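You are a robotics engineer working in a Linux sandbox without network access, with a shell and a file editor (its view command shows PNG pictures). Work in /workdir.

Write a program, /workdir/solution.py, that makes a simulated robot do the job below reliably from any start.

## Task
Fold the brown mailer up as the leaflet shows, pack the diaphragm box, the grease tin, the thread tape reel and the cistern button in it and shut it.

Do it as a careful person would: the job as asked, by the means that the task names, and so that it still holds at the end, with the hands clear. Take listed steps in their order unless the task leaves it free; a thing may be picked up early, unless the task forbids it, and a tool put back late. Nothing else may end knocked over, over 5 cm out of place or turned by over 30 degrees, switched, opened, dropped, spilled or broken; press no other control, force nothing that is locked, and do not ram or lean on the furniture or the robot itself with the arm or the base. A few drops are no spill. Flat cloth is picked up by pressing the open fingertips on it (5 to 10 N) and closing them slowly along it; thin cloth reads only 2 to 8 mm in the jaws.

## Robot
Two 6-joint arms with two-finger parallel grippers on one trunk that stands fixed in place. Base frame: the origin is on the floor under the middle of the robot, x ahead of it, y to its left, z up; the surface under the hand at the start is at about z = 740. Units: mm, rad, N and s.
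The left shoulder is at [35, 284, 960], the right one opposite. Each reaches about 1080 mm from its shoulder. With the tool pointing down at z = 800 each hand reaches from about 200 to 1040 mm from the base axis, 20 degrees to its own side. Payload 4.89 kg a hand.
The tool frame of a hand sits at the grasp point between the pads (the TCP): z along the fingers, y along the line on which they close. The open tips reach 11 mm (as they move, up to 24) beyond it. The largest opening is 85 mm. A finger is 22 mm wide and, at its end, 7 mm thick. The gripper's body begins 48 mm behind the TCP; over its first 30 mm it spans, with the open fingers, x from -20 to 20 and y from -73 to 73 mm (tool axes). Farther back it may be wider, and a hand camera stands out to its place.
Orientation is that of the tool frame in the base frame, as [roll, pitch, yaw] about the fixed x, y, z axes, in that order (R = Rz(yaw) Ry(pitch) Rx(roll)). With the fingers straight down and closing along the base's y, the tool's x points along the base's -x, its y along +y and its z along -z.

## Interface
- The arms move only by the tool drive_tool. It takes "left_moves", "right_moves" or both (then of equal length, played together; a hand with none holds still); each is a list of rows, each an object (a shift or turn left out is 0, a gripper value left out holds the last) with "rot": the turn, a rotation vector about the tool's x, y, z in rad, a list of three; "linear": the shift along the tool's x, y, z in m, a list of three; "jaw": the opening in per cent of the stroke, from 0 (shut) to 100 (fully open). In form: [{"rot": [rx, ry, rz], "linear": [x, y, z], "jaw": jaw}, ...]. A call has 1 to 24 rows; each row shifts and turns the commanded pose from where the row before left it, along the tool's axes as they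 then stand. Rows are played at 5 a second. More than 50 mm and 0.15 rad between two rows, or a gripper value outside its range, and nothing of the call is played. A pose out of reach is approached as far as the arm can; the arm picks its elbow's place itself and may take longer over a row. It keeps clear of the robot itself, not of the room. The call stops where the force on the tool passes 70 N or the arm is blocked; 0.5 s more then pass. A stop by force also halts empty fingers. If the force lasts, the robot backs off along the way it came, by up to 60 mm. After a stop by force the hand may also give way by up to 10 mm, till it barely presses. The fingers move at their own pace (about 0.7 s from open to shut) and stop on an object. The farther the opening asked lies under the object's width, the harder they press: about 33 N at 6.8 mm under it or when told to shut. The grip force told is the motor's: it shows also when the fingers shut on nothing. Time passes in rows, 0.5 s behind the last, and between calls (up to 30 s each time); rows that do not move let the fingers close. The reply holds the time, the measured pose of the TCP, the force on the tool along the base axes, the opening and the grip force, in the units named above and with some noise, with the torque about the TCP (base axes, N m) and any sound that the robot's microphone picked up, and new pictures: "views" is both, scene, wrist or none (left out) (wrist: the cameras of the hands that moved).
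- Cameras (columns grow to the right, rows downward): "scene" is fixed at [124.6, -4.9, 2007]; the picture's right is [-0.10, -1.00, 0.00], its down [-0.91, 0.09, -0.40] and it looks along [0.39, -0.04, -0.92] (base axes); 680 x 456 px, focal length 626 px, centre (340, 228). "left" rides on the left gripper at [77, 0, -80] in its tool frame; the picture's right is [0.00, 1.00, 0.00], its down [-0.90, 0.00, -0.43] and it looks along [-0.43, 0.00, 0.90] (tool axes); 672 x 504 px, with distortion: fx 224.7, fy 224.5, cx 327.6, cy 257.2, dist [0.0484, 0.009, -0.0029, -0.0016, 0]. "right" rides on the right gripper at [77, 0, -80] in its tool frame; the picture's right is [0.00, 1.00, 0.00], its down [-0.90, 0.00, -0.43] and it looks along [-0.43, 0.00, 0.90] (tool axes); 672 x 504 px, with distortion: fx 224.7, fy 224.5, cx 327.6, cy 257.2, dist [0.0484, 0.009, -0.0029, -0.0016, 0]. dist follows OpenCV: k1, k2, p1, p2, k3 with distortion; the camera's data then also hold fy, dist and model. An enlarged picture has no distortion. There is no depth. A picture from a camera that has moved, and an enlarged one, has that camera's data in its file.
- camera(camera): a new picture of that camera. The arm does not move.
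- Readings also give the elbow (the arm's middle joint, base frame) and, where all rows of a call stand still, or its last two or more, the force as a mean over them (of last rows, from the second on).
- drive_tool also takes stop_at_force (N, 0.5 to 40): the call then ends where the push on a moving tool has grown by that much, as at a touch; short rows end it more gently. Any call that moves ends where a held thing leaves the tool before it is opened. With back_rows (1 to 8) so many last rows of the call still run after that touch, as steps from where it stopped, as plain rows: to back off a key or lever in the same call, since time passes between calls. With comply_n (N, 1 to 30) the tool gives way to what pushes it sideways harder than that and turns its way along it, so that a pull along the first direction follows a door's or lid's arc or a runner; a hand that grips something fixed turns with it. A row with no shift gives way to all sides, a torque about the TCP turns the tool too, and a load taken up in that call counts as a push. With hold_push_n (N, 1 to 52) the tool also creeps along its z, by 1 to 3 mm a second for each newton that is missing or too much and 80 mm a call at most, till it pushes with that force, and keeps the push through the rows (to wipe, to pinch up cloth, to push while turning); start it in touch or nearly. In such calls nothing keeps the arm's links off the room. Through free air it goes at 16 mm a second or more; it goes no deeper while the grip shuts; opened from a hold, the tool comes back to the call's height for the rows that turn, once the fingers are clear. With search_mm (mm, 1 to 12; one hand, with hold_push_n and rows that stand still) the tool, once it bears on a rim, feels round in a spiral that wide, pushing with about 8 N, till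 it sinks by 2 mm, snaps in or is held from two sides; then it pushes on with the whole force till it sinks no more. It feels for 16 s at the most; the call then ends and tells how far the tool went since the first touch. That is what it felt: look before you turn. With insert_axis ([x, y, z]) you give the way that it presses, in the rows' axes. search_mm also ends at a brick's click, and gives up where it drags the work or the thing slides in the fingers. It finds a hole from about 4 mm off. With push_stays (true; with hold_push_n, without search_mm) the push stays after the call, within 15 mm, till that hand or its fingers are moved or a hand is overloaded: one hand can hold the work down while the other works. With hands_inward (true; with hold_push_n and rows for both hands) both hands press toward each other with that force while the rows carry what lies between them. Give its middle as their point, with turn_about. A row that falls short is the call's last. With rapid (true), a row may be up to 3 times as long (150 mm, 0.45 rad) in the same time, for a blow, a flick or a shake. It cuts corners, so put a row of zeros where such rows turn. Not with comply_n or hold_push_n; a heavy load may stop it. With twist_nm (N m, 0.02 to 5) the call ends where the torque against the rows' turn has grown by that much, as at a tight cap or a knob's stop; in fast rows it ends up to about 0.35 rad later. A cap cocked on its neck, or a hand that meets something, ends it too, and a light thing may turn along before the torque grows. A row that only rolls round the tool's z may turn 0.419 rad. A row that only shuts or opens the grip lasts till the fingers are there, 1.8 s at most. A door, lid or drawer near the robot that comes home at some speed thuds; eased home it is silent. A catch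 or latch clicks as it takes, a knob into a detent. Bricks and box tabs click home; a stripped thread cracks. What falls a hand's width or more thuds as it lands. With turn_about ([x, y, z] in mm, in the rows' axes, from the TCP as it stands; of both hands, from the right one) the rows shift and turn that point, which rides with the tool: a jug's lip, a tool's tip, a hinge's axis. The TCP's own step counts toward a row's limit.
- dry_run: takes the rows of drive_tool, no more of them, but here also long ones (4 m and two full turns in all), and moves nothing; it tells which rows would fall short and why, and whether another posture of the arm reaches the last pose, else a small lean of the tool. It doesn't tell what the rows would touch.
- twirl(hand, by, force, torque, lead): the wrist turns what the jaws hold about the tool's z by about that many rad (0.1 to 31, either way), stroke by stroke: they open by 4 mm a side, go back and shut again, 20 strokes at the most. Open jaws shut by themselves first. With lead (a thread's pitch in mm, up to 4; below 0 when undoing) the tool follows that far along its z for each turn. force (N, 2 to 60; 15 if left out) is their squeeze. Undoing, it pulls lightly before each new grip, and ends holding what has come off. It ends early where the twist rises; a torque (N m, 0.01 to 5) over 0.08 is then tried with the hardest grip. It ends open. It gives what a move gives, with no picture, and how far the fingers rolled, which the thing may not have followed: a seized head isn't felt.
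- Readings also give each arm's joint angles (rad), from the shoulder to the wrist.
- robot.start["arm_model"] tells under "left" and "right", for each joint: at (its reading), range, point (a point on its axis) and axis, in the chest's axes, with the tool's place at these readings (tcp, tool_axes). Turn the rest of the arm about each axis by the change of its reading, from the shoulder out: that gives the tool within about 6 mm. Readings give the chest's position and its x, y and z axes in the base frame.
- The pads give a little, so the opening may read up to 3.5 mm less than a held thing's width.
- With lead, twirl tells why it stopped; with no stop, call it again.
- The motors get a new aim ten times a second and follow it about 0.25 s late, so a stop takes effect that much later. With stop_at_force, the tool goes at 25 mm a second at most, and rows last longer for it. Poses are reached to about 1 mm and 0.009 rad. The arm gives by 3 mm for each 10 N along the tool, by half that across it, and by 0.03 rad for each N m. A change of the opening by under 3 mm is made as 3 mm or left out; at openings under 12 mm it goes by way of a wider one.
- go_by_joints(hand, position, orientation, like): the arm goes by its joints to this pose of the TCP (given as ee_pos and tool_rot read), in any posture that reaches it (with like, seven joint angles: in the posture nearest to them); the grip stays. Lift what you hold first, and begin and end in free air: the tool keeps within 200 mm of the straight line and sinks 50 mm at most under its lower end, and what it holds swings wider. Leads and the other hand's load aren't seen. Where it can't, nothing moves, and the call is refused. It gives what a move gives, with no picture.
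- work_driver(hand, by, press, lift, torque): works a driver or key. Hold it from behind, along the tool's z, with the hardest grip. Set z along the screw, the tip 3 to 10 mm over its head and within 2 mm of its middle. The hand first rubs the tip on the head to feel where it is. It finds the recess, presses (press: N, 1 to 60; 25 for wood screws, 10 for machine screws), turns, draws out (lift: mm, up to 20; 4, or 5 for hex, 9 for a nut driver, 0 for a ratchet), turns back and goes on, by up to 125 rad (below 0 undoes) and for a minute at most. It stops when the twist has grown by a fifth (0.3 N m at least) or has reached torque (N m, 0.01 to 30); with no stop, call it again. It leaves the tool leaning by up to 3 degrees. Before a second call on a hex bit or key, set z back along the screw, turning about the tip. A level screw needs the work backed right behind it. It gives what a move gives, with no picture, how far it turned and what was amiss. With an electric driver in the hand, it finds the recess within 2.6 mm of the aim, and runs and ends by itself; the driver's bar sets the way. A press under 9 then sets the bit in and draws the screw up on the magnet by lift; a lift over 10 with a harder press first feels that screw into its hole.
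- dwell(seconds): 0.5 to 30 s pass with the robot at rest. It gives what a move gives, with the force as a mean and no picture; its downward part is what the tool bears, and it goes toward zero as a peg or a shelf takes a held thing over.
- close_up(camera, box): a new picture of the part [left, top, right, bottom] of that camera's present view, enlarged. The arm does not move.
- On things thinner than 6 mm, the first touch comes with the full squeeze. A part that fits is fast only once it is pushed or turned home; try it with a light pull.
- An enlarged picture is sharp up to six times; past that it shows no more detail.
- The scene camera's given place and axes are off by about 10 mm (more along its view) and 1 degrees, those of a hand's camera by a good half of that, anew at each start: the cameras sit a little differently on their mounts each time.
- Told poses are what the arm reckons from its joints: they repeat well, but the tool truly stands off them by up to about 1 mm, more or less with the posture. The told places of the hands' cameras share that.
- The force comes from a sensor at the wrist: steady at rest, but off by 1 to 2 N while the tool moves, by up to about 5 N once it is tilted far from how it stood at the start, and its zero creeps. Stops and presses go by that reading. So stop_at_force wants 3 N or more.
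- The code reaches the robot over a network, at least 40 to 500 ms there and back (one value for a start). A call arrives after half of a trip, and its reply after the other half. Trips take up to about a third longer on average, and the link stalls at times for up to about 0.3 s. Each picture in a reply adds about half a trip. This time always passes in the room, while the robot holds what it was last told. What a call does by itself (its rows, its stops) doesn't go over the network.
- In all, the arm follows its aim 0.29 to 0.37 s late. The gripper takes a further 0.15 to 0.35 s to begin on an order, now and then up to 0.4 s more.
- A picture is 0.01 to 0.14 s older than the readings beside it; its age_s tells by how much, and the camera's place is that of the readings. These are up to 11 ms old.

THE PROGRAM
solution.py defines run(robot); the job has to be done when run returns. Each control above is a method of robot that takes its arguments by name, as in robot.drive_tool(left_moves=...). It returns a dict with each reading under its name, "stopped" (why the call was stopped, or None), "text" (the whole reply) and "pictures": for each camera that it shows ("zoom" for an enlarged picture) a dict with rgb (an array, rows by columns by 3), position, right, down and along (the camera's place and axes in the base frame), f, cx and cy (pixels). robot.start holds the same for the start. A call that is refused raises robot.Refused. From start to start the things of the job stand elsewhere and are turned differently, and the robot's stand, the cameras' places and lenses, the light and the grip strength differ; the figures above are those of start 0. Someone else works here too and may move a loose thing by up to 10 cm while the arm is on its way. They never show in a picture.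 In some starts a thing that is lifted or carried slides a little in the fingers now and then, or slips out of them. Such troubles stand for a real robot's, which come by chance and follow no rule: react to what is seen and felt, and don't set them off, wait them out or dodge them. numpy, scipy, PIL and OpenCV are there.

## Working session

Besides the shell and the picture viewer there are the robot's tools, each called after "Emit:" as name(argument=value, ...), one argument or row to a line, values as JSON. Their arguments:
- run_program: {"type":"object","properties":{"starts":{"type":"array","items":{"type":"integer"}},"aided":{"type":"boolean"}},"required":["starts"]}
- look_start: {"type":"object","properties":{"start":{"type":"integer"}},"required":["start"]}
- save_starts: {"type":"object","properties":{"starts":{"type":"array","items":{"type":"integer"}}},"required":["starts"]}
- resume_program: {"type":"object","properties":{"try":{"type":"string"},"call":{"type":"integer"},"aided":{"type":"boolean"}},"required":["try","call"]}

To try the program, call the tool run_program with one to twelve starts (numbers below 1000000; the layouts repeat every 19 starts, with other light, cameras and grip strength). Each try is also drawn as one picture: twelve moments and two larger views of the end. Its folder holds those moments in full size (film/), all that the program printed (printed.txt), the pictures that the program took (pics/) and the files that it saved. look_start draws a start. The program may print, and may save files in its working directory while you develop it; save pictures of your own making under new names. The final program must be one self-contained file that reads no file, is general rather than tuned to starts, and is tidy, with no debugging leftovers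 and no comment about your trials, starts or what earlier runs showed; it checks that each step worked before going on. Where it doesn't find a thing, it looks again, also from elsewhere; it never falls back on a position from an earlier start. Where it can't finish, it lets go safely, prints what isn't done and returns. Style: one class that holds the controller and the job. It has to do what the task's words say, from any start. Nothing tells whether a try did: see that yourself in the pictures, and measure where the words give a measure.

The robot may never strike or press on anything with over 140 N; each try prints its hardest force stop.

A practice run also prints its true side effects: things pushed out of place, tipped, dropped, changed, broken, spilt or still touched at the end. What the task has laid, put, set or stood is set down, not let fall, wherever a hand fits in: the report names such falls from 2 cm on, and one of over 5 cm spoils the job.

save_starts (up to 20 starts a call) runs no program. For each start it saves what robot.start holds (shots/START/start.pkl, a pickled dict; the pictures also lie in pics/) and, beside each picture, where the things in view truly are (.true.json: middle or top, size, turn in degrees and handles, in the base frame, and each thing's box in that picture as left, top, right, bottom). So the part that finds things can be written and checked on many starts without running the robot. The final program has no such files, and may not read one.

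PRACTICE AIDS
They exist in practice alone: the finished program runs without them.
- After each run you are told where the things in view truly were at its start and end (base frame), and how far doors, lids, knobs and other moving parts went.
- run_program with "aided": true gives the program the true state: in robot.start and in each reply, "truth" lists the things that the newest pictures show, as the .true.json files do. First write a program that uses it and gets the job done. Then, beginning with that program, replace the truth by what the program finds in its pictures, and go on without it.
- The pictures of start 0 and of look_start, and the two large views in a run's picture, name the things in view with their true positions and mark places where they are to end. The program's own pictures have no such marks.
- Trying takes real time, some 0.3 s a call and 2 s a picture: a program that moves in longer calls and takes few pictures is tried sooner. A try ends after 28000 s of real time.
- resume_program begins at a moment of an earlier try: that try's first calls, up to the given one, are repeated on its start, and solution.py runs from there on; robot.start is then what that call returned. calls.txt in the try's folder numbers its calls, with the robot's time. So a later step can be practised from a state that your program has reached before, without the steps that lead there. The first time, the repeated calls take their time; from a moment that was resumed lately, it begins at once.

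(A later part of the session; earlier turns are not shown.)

View /tmp/a.png

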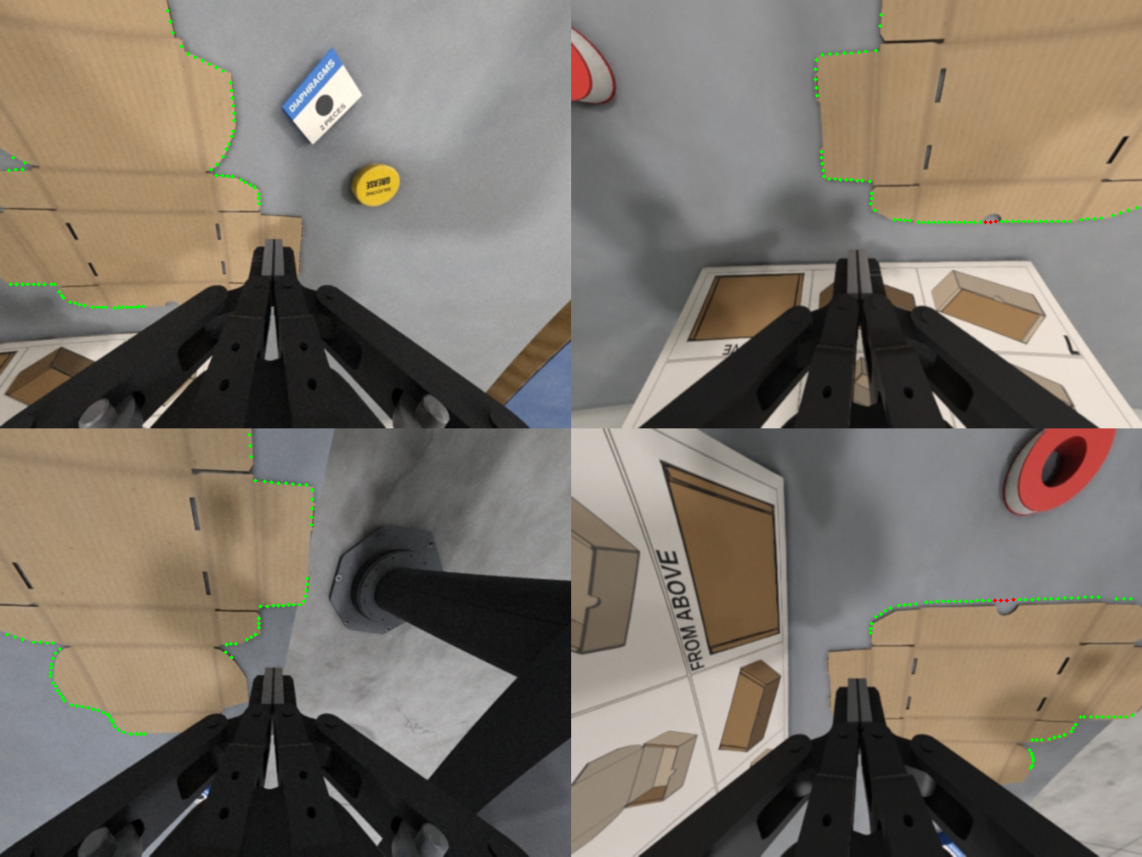

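```bash
cd /workdir; for s in 20 22 25 26 27 29; do echo == $s; awk '/fold_back_wall/{exit} {print}' runs/044_start$s/log.txt | grep "survey\|shove\|observe\|TEXT\|REAL" | cut -c1-100 | sed 's/   */ /g'; done; sed -n 1,200p runs/044_start32/calls.txt | awk '$2>85 && $2<140' | tr '\n' ';' | sed 's/ s drive_tool//g'
```

```text
== 20
19 survey edge 569.5 L4 q=0.96 (228,115.5,-15.7) err -1.1,-0.0,0.3
105 observe L11 q=0.98 (228,115.6,-15.7) err -1.0,0.1,0.3
105 shove [150 -65] to [-50 131] 0
126 REALIGN right 2.7 0.6
126 observe L13 q=0.98 (132,91.1,-23.0) err -0.4,-0.4,-0.0
126 shove [150 -65] to [-50 131] 0
151 observe L15 q=0.98 (-17,59.5,0.4) err -0.6,-0.0,0.4
151 shove [150 65] to [-50 131] 0
168 observe L17 q=0.98 (-33,62.9,-3.1) err -0.5,0.4,-0.1
168 shove [150 -65] to [-50 131] 0
184 observe L19 q=0.98 (-45,58.8,0.8) err -1.1,0.3,-0.2
== 22
18 survey edge 469.5 L4 q=0.98 (-26,289.7,78.2) err -0.3,0.2,0.2
75 observe L9 q=0.98 (-26,289.8,78.2) err -0.3,0.3,0.2
75 shove [150 -65] to [-50 150] 29
96 observe L11 q=0.98 (-10,218.3,74.1) err -1.1,-0.2,0.1
96 shove [150 -65] to [-50 150] 30
117 observe L13 q=0.98 (18,151.8,65.1) err -1.3,0.3,0.1
117 shove [150 -65] to [-50 150] 33
137 observe L15 q=0.97 (12,103.9,50.4) err -0.4,0.4,0.4
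137 shove [150 65] to [-50 131] 0
156 observe L17 q=0.98 (-51,60.7,-1.6) err -0.4,0.2,0.4
156 shove [174 63] to [-49 131] 0
170 observe L19 q=0.99 (-50,57.0,-0.2) err -0.7,0.5,-0.2
== 25
21 survey edge 471.5 L4 q=0.98 (-110,189.4,14.4) err -0.5,1.9,0.4
59 observe L7 q=0.98 (-111,189.6,14.4) err -0.6,2.1,0.4
59 shove [150 65] to [-50 131] 0
79 observe L9 q=0.98 (-71,112.6,-4.6) err -0.3,2.1,0.4
79 shove [174 63] to [-65 131] 0
95 observe L11 q=0.98 (-72,73.2,-4.1) err -0.6,1.7,-0.1
95 shove [174 63] to [-66 131] 0
110 observe L13 q=0.98 (-68,59.3,-0.4) err -0.8,1.8,-0.4
== 26
19 survey edge 520.0 L4 q=0.98 (-100,205.5,-25.0) err -0.6,0.5,0.0
80 observe L9 q=0.97 (-100,205.6,-24.9) err -0.8,0.6,0.1
80 shove [150 -65] to [-50 131] 0
100 observe L11 q=0.99 (-51,62.7,1.8) err -1.2,0.7,-0.2
100 shove [174 63] to [-53 131] 0
115 observe L13 q=0.99 (-53,56.9,-0.1) err -1.1,0.9,-0.1
== 27
16 survey edge 569.5 L4 q=0.98 (122,207.5,167.0) err 0.3,-1.0,-0.0
49 observe L7 q=0.99 (122,207.6,166.9) err 0.2,-0.9,-0.1
49 shove [-150 -65] to [-50 150] 88
78 observe L10 q=0.98 (66,110.7,130.6) err 0.2,-0.8,-0.4
78 shove [-150 -65] to [-50 150] 87
96 observe L12 q=0.98 (51,136.5,97.2) err -0.0,-1.0,0.2
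96 shove [150 -65] to [-50 150] 29
116 observe L14 q=0.98 (17,107.2,59.3) err 0.2,-0.3,0.3
116 shove [150 -65] to [-50 150] 30
134 observe L16 q=0.98 (7,88.5,47.2) err -0.4,-0.0,0.2
134 shove [150 65] to [-50 131] 0
151 observe L18 q=0.98 (-49,62.9,-1.8) err 0.4,0.4,0.2
151 shove [174 63] to [-46 131] 0
164 observe L20 q=0.98 (-46,56.5,0.0) err 0.5,0.0,0.0
== 29
20 survey edge 521.0 L4 q=0.97 (-157,243.1,164.8) err 0.2,1.1,-0.2
116 observe L11 q=0.99 (-157,243.3,164.7) err 0.4,1.3,-0.3
116 shove [-150 -65] to [-50 150] 90
138 observe L13 q=0.98 (-1,190.2,100.1) err 0.3,1.2,0.1
138 shove [-150 -65] to [-50 150] 86
160 observe L15 q=0.98 (18,165.3,89.7) err 1.0,1.3,-0.3
160 shove [150 -65] to [-50 150] 30
181 observe L17 q=0.98 (24,127.1,66.6) err 1.1,1.1,-0.4
181 shove [150 -65] to [-50 150] 29
205 observe L19 q=0.98 (10,93.0,49.3) err 1.1,2.0,0.3
205 shove [150 65] to [-50 131] 0
226 observe L21 q=0.98 (-35,84.0,5.6) err 1.3,1.0,-0.4
226 shove [174 63] to [-42 131] 0
243 observe L23 q=0.98 (-40,57.6,-0.2) err 0.8,1.6,-0.2
39 86.1;40 91.3;41 92.5;42 94.2 s go_by_joints;43 96.0;44 97.7;45 103.5;46 105.1;47 107.3;48 111.2;49 112.4;50 120.7;51 122.0;52 124.2;53 125.8;54 130.7;55 133.5;56 137.5;57 138.7;
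```

View /workdir/runs/044_start32/film.png

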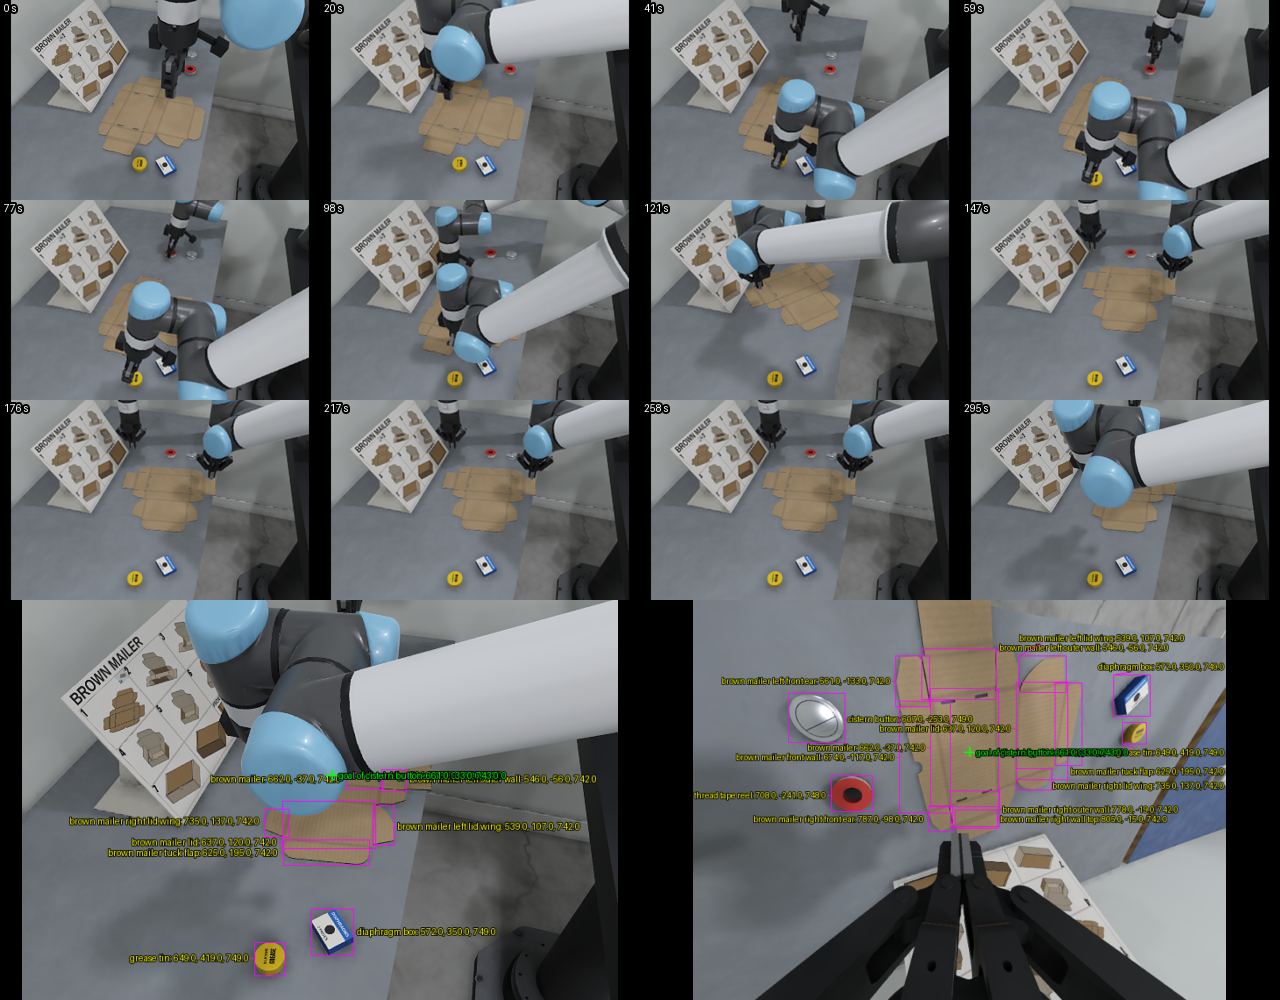

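```bash
cd /workdir; ls; ls dev; wc -l dev/main.py dev/tail.py
```

```text
dev
pics
runs
shots
solution.py
start0
aid.py
data.py
e1.py
e10.py
e11.py
e12.py
e13.py
e2.py
e3.py
e4.py
e5.py
e6.py
e7.py
e8.py
e9.py
edge0.py
fold.py
fold_run36.py
geom.py
ghost.py
kin.py
lib0.py
loc.py
main.py
main_038.py
main_039.py
main_041.py
main_042.py
main_044.py
mk.sh
mot.py
obs.py
part2.py
reach.py
res.py
sheet.py
sim.py
t0.py
t1.py
t2.py
t3.py
tail.py
topdown.py
v1.py
v2.py
v3.py
v4.py
vis.py
 1212 dev/main.py
  141 dev/tail.py
 1353 total
```

```bash
cd /workdir; sed -n 1,420p dev/main.py
```

```text
"""Folds the brown mailer, packs the four things into it and shuts it.

Lengths are in mm and angles in degrees. The table's frame has x to the robot's right, y ahead and z up
from the table top. The mailer's frame sits in the middle of its base with y toward the lid; the mailer
is folded at the table's front edge, where both frames are parallel and a finger can get under the card.
"""
import math
import re
from itertools import product

import cv2
import numpy as np
from scipy.spatial.transform import Rotation as Rot


def vec(*values):
    return np.array(values, float)


def unit(v):
    return v / np.linalg.norm(v)


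def sin(angle):
    return math.sin(math.radians(angle))


def cos(angle):
    return math.cos(math.radians(angle))


def wrap(angle):
    return (angle + 180) % 360 - 180


def turn(axis, angle):
    return Rot.from_rotvec(axis * math.radians(angle)).as_matrix()


def oblong(x0, x1, y0, y1):
    return [(x0, y0), (x1, y0), (x1, y1), (x0, y1)]


X, Y, Z = np.eye(3)
HANDS = ('left', 'right')
SIDES = (-1, 1)
TABLE_ORIGIN, TABLE_AXES = vec(0, 0, 740), turn(Z, -90)
SHOULDERS = {'left': vec(-420, 60, 220), 'right': vec(420, 60, 220)}
WORK_X, OVER_EDGE = -50., 56.5

BOX, TIN, REEL, BUTTON = 'diaphragm box', 'grease tin', 'thread tape reel', 'cistern button'
WIDTH = {BOX: 44, TIN: 45, REEL: 52, BUTTON: 50}
HEIGHT = {BOX: 19, TIN: 19, REEL: 17, BUTTON: 19}
OUTLINE_LEVEL = {BOX: 19, TIN: 18, REEL: 15, BUTTON: 15}
BOX_LENGTH = 56
STACKS = {BOX: (-36, None), TIN: (-36, BOX), REEL: (33, None), BUTTON: (33, REEL)}
PACKING_LEAN = 12

CARD = 3.
MIDDLE = vec(0, 75, 0)
EAR = [(89.8, 59.6), (138, 59.6), (141.8, 63.5), (141.8, 86), (117, 100.5), (89.8, 102.5)]
WING = [(81.9, 106.5), (88, 107.8), (94, 111.2), (100.8, 117.8), (107.5, 127), (114, 138.5), (120.5, 152),
        (120.5, 193), (81.9, 207)]
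LINING = [(148.1, 53.5), (193.5, 51), (195.8, 39), (195.8, 20), (193.7, 17)]
FLAP = [(77, 214), (77, 233.5), (75.5, 242), (71.2, 248.5), (64, 253.8), (55.8, 255.4)]


def blank_panels():
    """The panels of the flat blank: the panel each hangs on, a point of its crease, its axis and its outline."""
    panels = {'base': (None, 0 * X, X, oblong(-93.3, 93.3, -56.5, 56.5)),
              'front': ('base', -56.5 * Y, -X, oblong(-89.8, 89.8, -104.4, -56.5)),
              'back': ('base', 56.5 * Y, X, oblong(-89.8, 89.8, 56.5, 104.4)),
              'lid': ('back', 104.4 * Y, X, oblong(-81.9, 81.9, 104.4, 214)),
              'flap': ('lid', 214 * Y, X, FLAP + [(-x, y) for x, y in FLAP[::-1]])}
    for hand, side in zip(HANDS, SIDES):
        for name, parent, crease, outline in (
                ('front ear', 'front', 89.8, [(x, -y) for x, y in EAR]),
                ('back ear', 'back', 89.8, EAR),
                ('wing', 'lid', 81.9, WING),
                ('wall', 'base', 93.3, oblong(93.3, 141.3, -58, 58)),
                ('top', hand + ' wall', 141.3, oblong(141.3, 148.1, -53.7, 53.7)),
                ('lining', hand + ' top', 148.1, LINING + [(x, -y) for x, y in LINING[::-1]])):
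            panels[f'{hand} {name}'] = parent, side * crease * X, -side * Y, [(side * x, y) for x, y in outline]
    return {name: (parent, crease + CARD / 2 * Z, axis, np.c_[outline, np.zeros(len(outline))])
            for name, (parent, crease, axis, outline) in panels.items()}


def rim_points():
    """Points along all panel edges: their panel, place, direction along the edge and way out of the panel."""
    rows = []
    for index, (_, _, _, outline) in enumerate(PANELS.values()):
        for a, b in zip(outline, np.roll(outline, -1, 0)):
            along, count = unit(b - a), round((np.linalg.norm(b - a) - 3) / 6)
            out = np.cross(along, Z) * np.sign(np.cross(along, Z) @ (a - outline.mean(0)))
            rows += [(index, *((a + b) / 2 + along * 6 * (k - (count - 1) / 2)), *along, *out) for k in range(count)]
    rows = np.array(rows)
    return rows[:, 0].astype(int), rows[:, 1:4], rows[:, 4:7], rows[:, 7:]


PANELS = blank_panels()
RIM = rim_points()


def panel_frames(shape):
    """Origin and axes of each panel for a shape: the mailer's x, y and yaw, and each panel's fold angle."""
    frames = {'base': (vec(shape['x'], shape['y'], 0), turn(Z, shape['yaw']))}
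    for name, (parent, crease, axis, _) in list(PANELS.items())[1:]:
        (p, R), fold = frames[parent], turn(axis, shape[name])
        frames[name] = p + R @ (crease - fold @ crease), R @ fold
    return frames


def placed(shape, panel, points):
    """Where points of the flat blank, each on its panel, are on the table."""
    p, R = map(np.array, zip(*panel_frames(shape).values()))
    return p[panel] + np.einsum('nij,nj->ni', R[panel], points)


def attitude(spin=0., side=0., back=0.):
    """Tool axes: fingers down and camera in front, then spun about z and leant toward +x and +y."""
    return turn(X, -back) @ turn(Y, side) @ turn(Z, spin) @ np.array([[0, -1, 0], [-1, 0, 0], [0, 0, -1.]])


def tip_length(width):
    """How far the fingertips reach beyond the TCP at this opening."""
    return math.sqrt(57.5 ** 2 - (width / 2 - 5.7) ** 2) - 33


def against(point, normal, R):
    """Tip place at which the outermost corner of the shut fingers touches a face at point."""
    return np.asarray(point, float) + normal * (11 * abs(normal @ R[:, 0]) + 7.5 * abs(normal @ R[:, 1]))


def spare_reach(hand, tip, R):
    """How much farther the arm could stretch than this pose on the table needs."""
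    wrist = tip - 266 * R[:, 2] - SHOULDERS[hand]
    return 900 - math.sqrt(max(0, wrist @ wrist - 133 ** 2))


def drawn_in(hand, tip, R):
    while spare_reach(hand, tip, R) < 15:
        tip = tip + 10 * unit((SHOULDERS[hand] - tip) * (1, 1, 0))
    return tip


def sample(image, pixels):
    flat = pixels.reshape(-1, 1, 2).astype(np.float32)
    parts = [cv2.remap(image, part, None, cv2.INTER_LINEAR) for part in np.split(flat, range(30000, len(flat), 30000))]
    return np.concatenate(parts).reshape(pixels.shape[:-1] + image.shape[2:])


def correlate(image, template):
    return cv2.filter2D(np.float32(image), -1, np.float32(template), borderType=cv2.BORDER_CONSTANT)


class MailerPacker:
    def __init__(self, robot):
        self.robot = robot
        self.now = robot.start
        self.aim = {hand: self.measured(hand) for hand in HANDS}
        self.jaw = {hand: min(85., self.now[hand + '_grip_width']) for hand in HANDS}
        self.origin, self.axes = 0 * Z, np.eye(3)
        self.mounts = {hand: np.zeros(6) for hand in HANDS}
        self.carrying = None
        self.pinning = None
        self.clicks = 0
        self.edge = None
        self.shape = None
        self.things = {}

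    # ---------------------------------------------------------------- moving

    def measured(self, hand):
        R = Rot.from_euler('xyz', self.now[hand + '_tool_rot']).as_matrix()
        return TABLE_AXES.T @ (self.now[hand + '_ee_pos'] - TABLE_ORIGIN), TABLE_AXES.T @ R

    def lag(self, hand):
        return np.linalg.norm(self.measured(hand)[0] - self.aim[hand][0])

    def realign(self, hand):
        """Rows are relative, so their small errors add up; this takes a free hand to the pose that it should have."""
        p, R = self.aim[hand]
        try:
            self.now = self.robot.go_by_joints(hand=hand, position=(TABLE_ORIGIN + TABLE_AXES @ p).tolist(),
                                               orientation=Rot.from_matrix(TABLE_AXES @ R).as_euler('xyz').tolist(),
                                               like=list(self.now[hand + '_joint angles']))
        except self.robot.Refused:
            self.aim[hand] = self.measured(hand)

    def use_table_frame(self):
        self.origin, self.axes = 0 * Z, np.eye(3)

    def use_mailer_frame(self):
        self.origin, self.axes = panel_frames(self.shape)['base']

    def tip(self, hand):
        """The middle between the fingertips and the tool's axes, as commanded, in the frame in use."""
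        p, R = self.aim[hand]
        return self.axes.T @ (p + R[:, 2] * tip_length(self.jaw[hand]) - self.origin), self.axes.T @ R

    def play(self, steps, **options):
        """One drive call through the given (TCP, axes, opening) of each hand; tells why it stopped."""
        moves = {}
        for hand, poses in steps.items():
            (p0, R0), rows = self.aim[hand], []
            for p, R, width in poses:
                rows.append({'linear': (R0.T @ (p - p0) / 1000).tolist(),
                             'rot': Rot.from_matrix(R0.T @ R).as_rotvec().tolist()})
                if width != self.jaw[hand]:
                    rows[-1]['jaw'], self.jaw[hand] = width / .85, width
                p0, R0 = p, R
            moves[hand + '_moves'], self.aim[hand] = rows, (p0, R0)
        self.now = self.robot.drive_tool(**moves, **options)
        self.clicks += self.now['text'].count('click')
        stopped = self.now['stopped'] or ('out of reach' if 'out of reach' in self.now['text'] else None)
        if stopped:
            self.aim.update({hand: self.measured(hand) for hand in HANDS
                             if hand in steps or np.linalg.norm(self.now[hand + '_force']) < 12 and self.lag(hand) > 2.5})
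        return stopped

    def move(self, left=None, right=None, speed=200., rate=40., **options):
        """Follows paths of (tip, axes or None[, opening]), two of them in step; False if ended by a touch."""
        paths = {hand: path for hand, path in zip(HANDS, (left, right)) if path}
        at = {hand: self.tip(hand) + (self.jaw[hand],) for hand in paths}
        steps, total = {hand: [] for hand in paths}, 0
        for index in range(max(map(len, paths.values()))):
            goals, count = {}, 1
            for hand, path in paths.items():
                (p0, R0, width0), (p, R, *width) = at[hand], path[min(index, len(path) - 1)]
                goals[hand] = np.asarray(p, float), R0 if R is None else R, width[0] if width else width0
                way, angle = np.linalg.norm(p - p0), Rot.from_matrix(R0.T @ goals[hand][1]).magnitude()
                count = max(count, 5 * way / speed, (way + 25 * angle) / 36, 5 * math.degrees(angle) / rate)
            count = math.ceil(count - 1e-6)
            for hand, (p, R, width) in goals.items():
                p0, R0, width0 = at[hand]
                spin = Rot.from_matrix(R0.T @ R).as_rotvec()
                for k in np.arange(1, count + 1) / count:
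                    axes = self.axes @ R0 @ Rot.from_rotvec(spin * k).as_matrix()
                    length = tip_length(width0) * (1 - k) + tip_length(width) * k
                    steps[hand].append((self.origin + self.axes @ (p0 + (p - p0) * k) - axes[:, 2] * length, axes, width))
            at.update(goals)
            total += count
        done, resting = 0, {hand: [self.aim[hand] + (self.jaw[hand],)] for hand in HANDS if hand not in paths}
        while done < total:
            stopped = self.play({hand: poses[done:done + 24] for hand, poses in steps.items()}, **options)
            if not stopped:
                done += 24
            elif 'left the tool' in stopped and not self.carrying:
                done += int(re.search(r'row (\d+)|$', stopped).group(1) or 1) - 1
                if resting:
                    self.play(resting)
            elif 'stop_at_force' in options and 'left the tool' not in stopped and 'reach' not in stopped:
                return False
            else:
                raise RuntimeError(stopped)
        return True

    def go(self, hand, *path, **options):
        return self.move(**{hand: path}, **options)

    def grip(self, hand, width):
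        self.play({hand: [self.aim[hand] + (width,)]})
        return self.now[hand + '_grip_width']

    def wait(self, seconds):
        self.now = self.robot.dwell(seconds=seconds)
        self.clicks += self.now['text'].count('click')

    def press(self, hand, point, force):
        """Lowers the fingertips, which hover over point, till the arm has given enough to press with this force."""
        R, idle, depth = self.tip(hand)[1], self.now[hand + '_force'][2], force / 4.5
        for _ in range(3):
            self.go(hand, (against(point, Z, R) - depth * Z, R), speed=35)
            felt = self.now[hand + '_force'][2] - idle
            if felt > .88 * force:
                break
            depth = min(force / 1.4, depth + (force - felt) / max(2.4, felt / depth))

    def pin(self, hand, point, force):
        self.pinning = hand
        self.press(hand, point, force)

    def unpin(self, hand):
        x, y, _ = self.tip(hand)[0]
        self.go(hand, ((x, y, 15), None), ((x, y - 12, 100), None))

    def hover(self, poses):
        """Takes both shut hands to (tip, axes) poses over the table, drawn in as far as their reach needs."""
        self.use_table_frame()
        paths = []
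        for hand, (tip, R) in zip(HANDS, poses):
            here, held = self.tip(hand)
            here[2] = max(here[2], tip[2] - 40)
            paths.append([(drawn_in(hand, here, held), held), (drawn_in(hand, tip, R), R, 0)])
        self.move(*paths)

    def withdraw(self):
        """Sets down what is carried and draws the hands back along their fingers, the one that pins the card last."""
        self.use_table_frame()
        for hand in sorted(HANDS, key=lambda hand: hand == self.pinning):
            for _ in range(2):
                try:
                    self.let_go(hand)
                    break
                except RuntimeError as error:
                    print(f'Drawing the {hand} hand back:', error)

    def let_go(self, hand):
        if self.carrying == hand:
            if self.now[hand + '_grip_width'] > 30:
                self.go(hand, (self.tip(hand)[0] * (1, 1, 0) + 3 * Z, None), speed=25, stop_at_force=4)
            self.carrying = None
        width = self.now[hand + '_grip_width']
        if 1.5 < width < 60:
            self.grip(hand, width + 16)
        tip, R = self.tip(hand)
        if tip[2] < 170:
            tip = tip - 70 * R[:, 2]
            self.go(hand, (tip, None), ((tip[0], tip[1], max(tip[2], 170)), None), speed=80)

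    def attempt(self, what, action, *arguments):
        """Does an action and tells whether it ran through; if not, the hands are drawn back."""
        try:
            action(*arguments)
        except RuntimeError as error:
            print(f'{what}:', error)
            self.withdraw()
            return False
        return True

    # ---------------------------------------------------------------- seeing

    def prepare(self, hand, picture, width):
        """A hand camera's picture, white-balanced, with its card colour and the part that the fingers leave free."""
        free = np.zeros(picture['rgb'].shape[:2], np.float32)
        free[3:-3, 3:-3] = 1
        if width < 5:
            finger = [(0, 255), (40, 255), (70, 312), (370, 504), (0, 504)]
        else:
            finger = [(0, 350), (.85 * width, 350), (.8 * width, 262), (150, 262), (170, 315), (370, 400), (370, 504), (0, 504)]
        for side in SIDES:
            cv2.fillPoly(free, [np.int32(np.multiply(finger, (side, 1)) + (picture['cx'], 0))], 0)
        rgb = cv2.GaussianBlur(picture['rgb'].astype(np.float32), (0, 0), .7)
        tints = (rgb + 1) / (rgb[..., 1:2] + 1)
        grey = (free > 0) & (rgb[..., 1] > 40) & (abs(tints[..., 0] / tints[..., 2] - 1) < .25)
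        if grey.any():
            rgb /= np.median(tints[grey], 0)
        brown = rgb[..., 0] - rgb[..., 2]
        return dict(picture, hand=hand, rgb=rgb, free=free, brown=brown, card=brown / (rgb[..., 0] + 15),
                    position=TABLE_AXES.T @ (picture['position'] - TABLE_ORIGIN),
                    axes=np.array([picture[key] for key in ('right', 'down', 'along')]) @ TABLE_AXES)

    def look(self, *hands):
        self.play({hand: [self.aim[hand] + (self.jaw[hand],)] for hand in hands}, views='wrist')
        views = [self.prepare(hand, self.now['pictures'][hand], self.jaw[hand]) for hand in hands]
        for hand in hands:
            if self.lag(hand) > 1.4:
                self.realign(hand)
        return views

    def look_from(self, centre, x, y, z, spin=0, side=0, back=0):
        """Pictures from both hands, which stand at mirrored poses about centre."""
        self.hover([(centre + (s * x, y, z), attitude(s * spin, s * side, back)) for s in SIDES])
        return self.look(*HANDS)

    def project(self, view, points, mounts=None):
        mount = (mounts or self.mounts)[view['hand']]
        local = ((points - view['position']) @ view['axes'].T - mount[:3]) @ Rot.from_rotvec(np.radians(mount[3:])).as_matrix()
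        depth = np.maximum(local[..., 2], .2 * np.hypot(local[..., 0], local[..., 1]) + 1)
        x, y = local[..., 0] / depth, local[..., 1] / depth
        k1, k2, p1, p2, k3 = view['dist']
        r2 = x * x + y * y
        gain = 1 + r2 * (k1 + r2 * (k2 + r2 * k3))
        return np.stack([view['cx'] + view['f'] * (x * gain + 2 * p1 * x * y + p2 * (r2 + 2 * x * x)),
                         view['cy'] + view['fy'] * (y * gain + p1 * (r2 + 2 * y * y) + 2 * p2 * x * y)], -1)

    def lay_out(self, views, image_of, xs, ys, z):
        """An image of each view laid out on a level grid, and where each view sees that grid."""
        grid = np.stack(np.broadcast_arrays(xs[:, None], ys, z), -1)
        pixels = [self.project(view, grid) for view in views]
        return (np.array([sample(image_of(view), p) for view, p in zip(views, pixels)]),
                np.array([sample(view['free'], p) > .99 for view, p in zip(views, pixels)]))

    def silhouette(self, view, shape):
        mask = np.zeros(view['free'].shape, np.uint8)
        for (p, R), (_, _, _, outline) in zip(panel_frames(shape).values(), PANELS.values()):
            corners = self.project(view, p + np.vstack([outline, outline + CARD * Z]) @ R.T)
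            cv2.fillConvexPoly(mask, cv2.convexHull(np.int32(16 * np.clip(corners, -2000, 2000))), 1, shift=4)
        return mask

    def scan(self, views, shape, ranges):
        """Tries the values of each (quantity or quantities, values) in turn and keeps what covers the card best."""
        votes = [np.clip(view['card'] * 20 - 3.5, -1, 1) * view['free'] for view in views]
        for names, values in ranges:
            trials = [{**shape, **dict(zip(np.ravel(names), np.ravel(value).astype(float)))} for value in values]
            scores = [sum(cv2.mean(vote * self.silhouette(view, trial))[0] for view, vote in zip(views, votes))
                      - 1e-6 * sum(abs(trial[name] - shape[name]) for name in np.ravel(names)) for trial in trials]
            shape = trials[int(np.argmax(scores))]
        return shape

    def match_rim(self, view, shape, reach):
        """Looks for the card's border within reach pixels of each point of the expected silhouette."""
        panel, point, along, out = RIM
        low, high, ahead, beyond = (self.project(view, placed(shape, panel, point + step))
                                    for step in (0, CARD * Z, along, out + CARD / 2 * Z))
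        normal = (ahead - low)[:, ::-1] * (1, -1)
        normal /= np.linalg.norm(normal, axis=1, keepdims=True) + 1e-9
        normal *= np.where(np.sum(normal * (beyond - (low + high) / 2), 1) < 0, -1, 1)[:, None]
        upper = np.sum(normal * (high - low), 1, keepdims=True) > 0
        pixel = np.where(upper, high, low)
        steps = np.arange(-reach - 3, reach + 3.1, .5)
        line = pixel[:, None] + steps[:, None] * normal[:, None]
        mask = np.float32(self.silhouette(view, shape))
        keep = (sample(mask, pixel + 3 * normal) + sample(mask, pixel + 6 * normal) == 0) & (sample(view['free'], line).min(1) > .99)
        brown, card = sample(view['brown'], line), sample(view['card'], line)
        drop = (brown[:, 4:-8] - brown[:, 8:-4]) * (card[:, :-12] > .2) * (card[:, 12:] < .14)
        best = drop.argmax(1)
        slope = np.maximum(0, -np.take_along_axis(np.diff(brown), best[:, None] + np.arange(1, 11), 1)) ** 2
        offset = steps[best + 1] + .25 + .5 * (slope @ np.arange(10)) / (slope.sum(1) + 1e-9)
        match = dict(panel=panel, point=point + CARD * Z * upper, normal=normal, found=drop.max(1) > 5,
```

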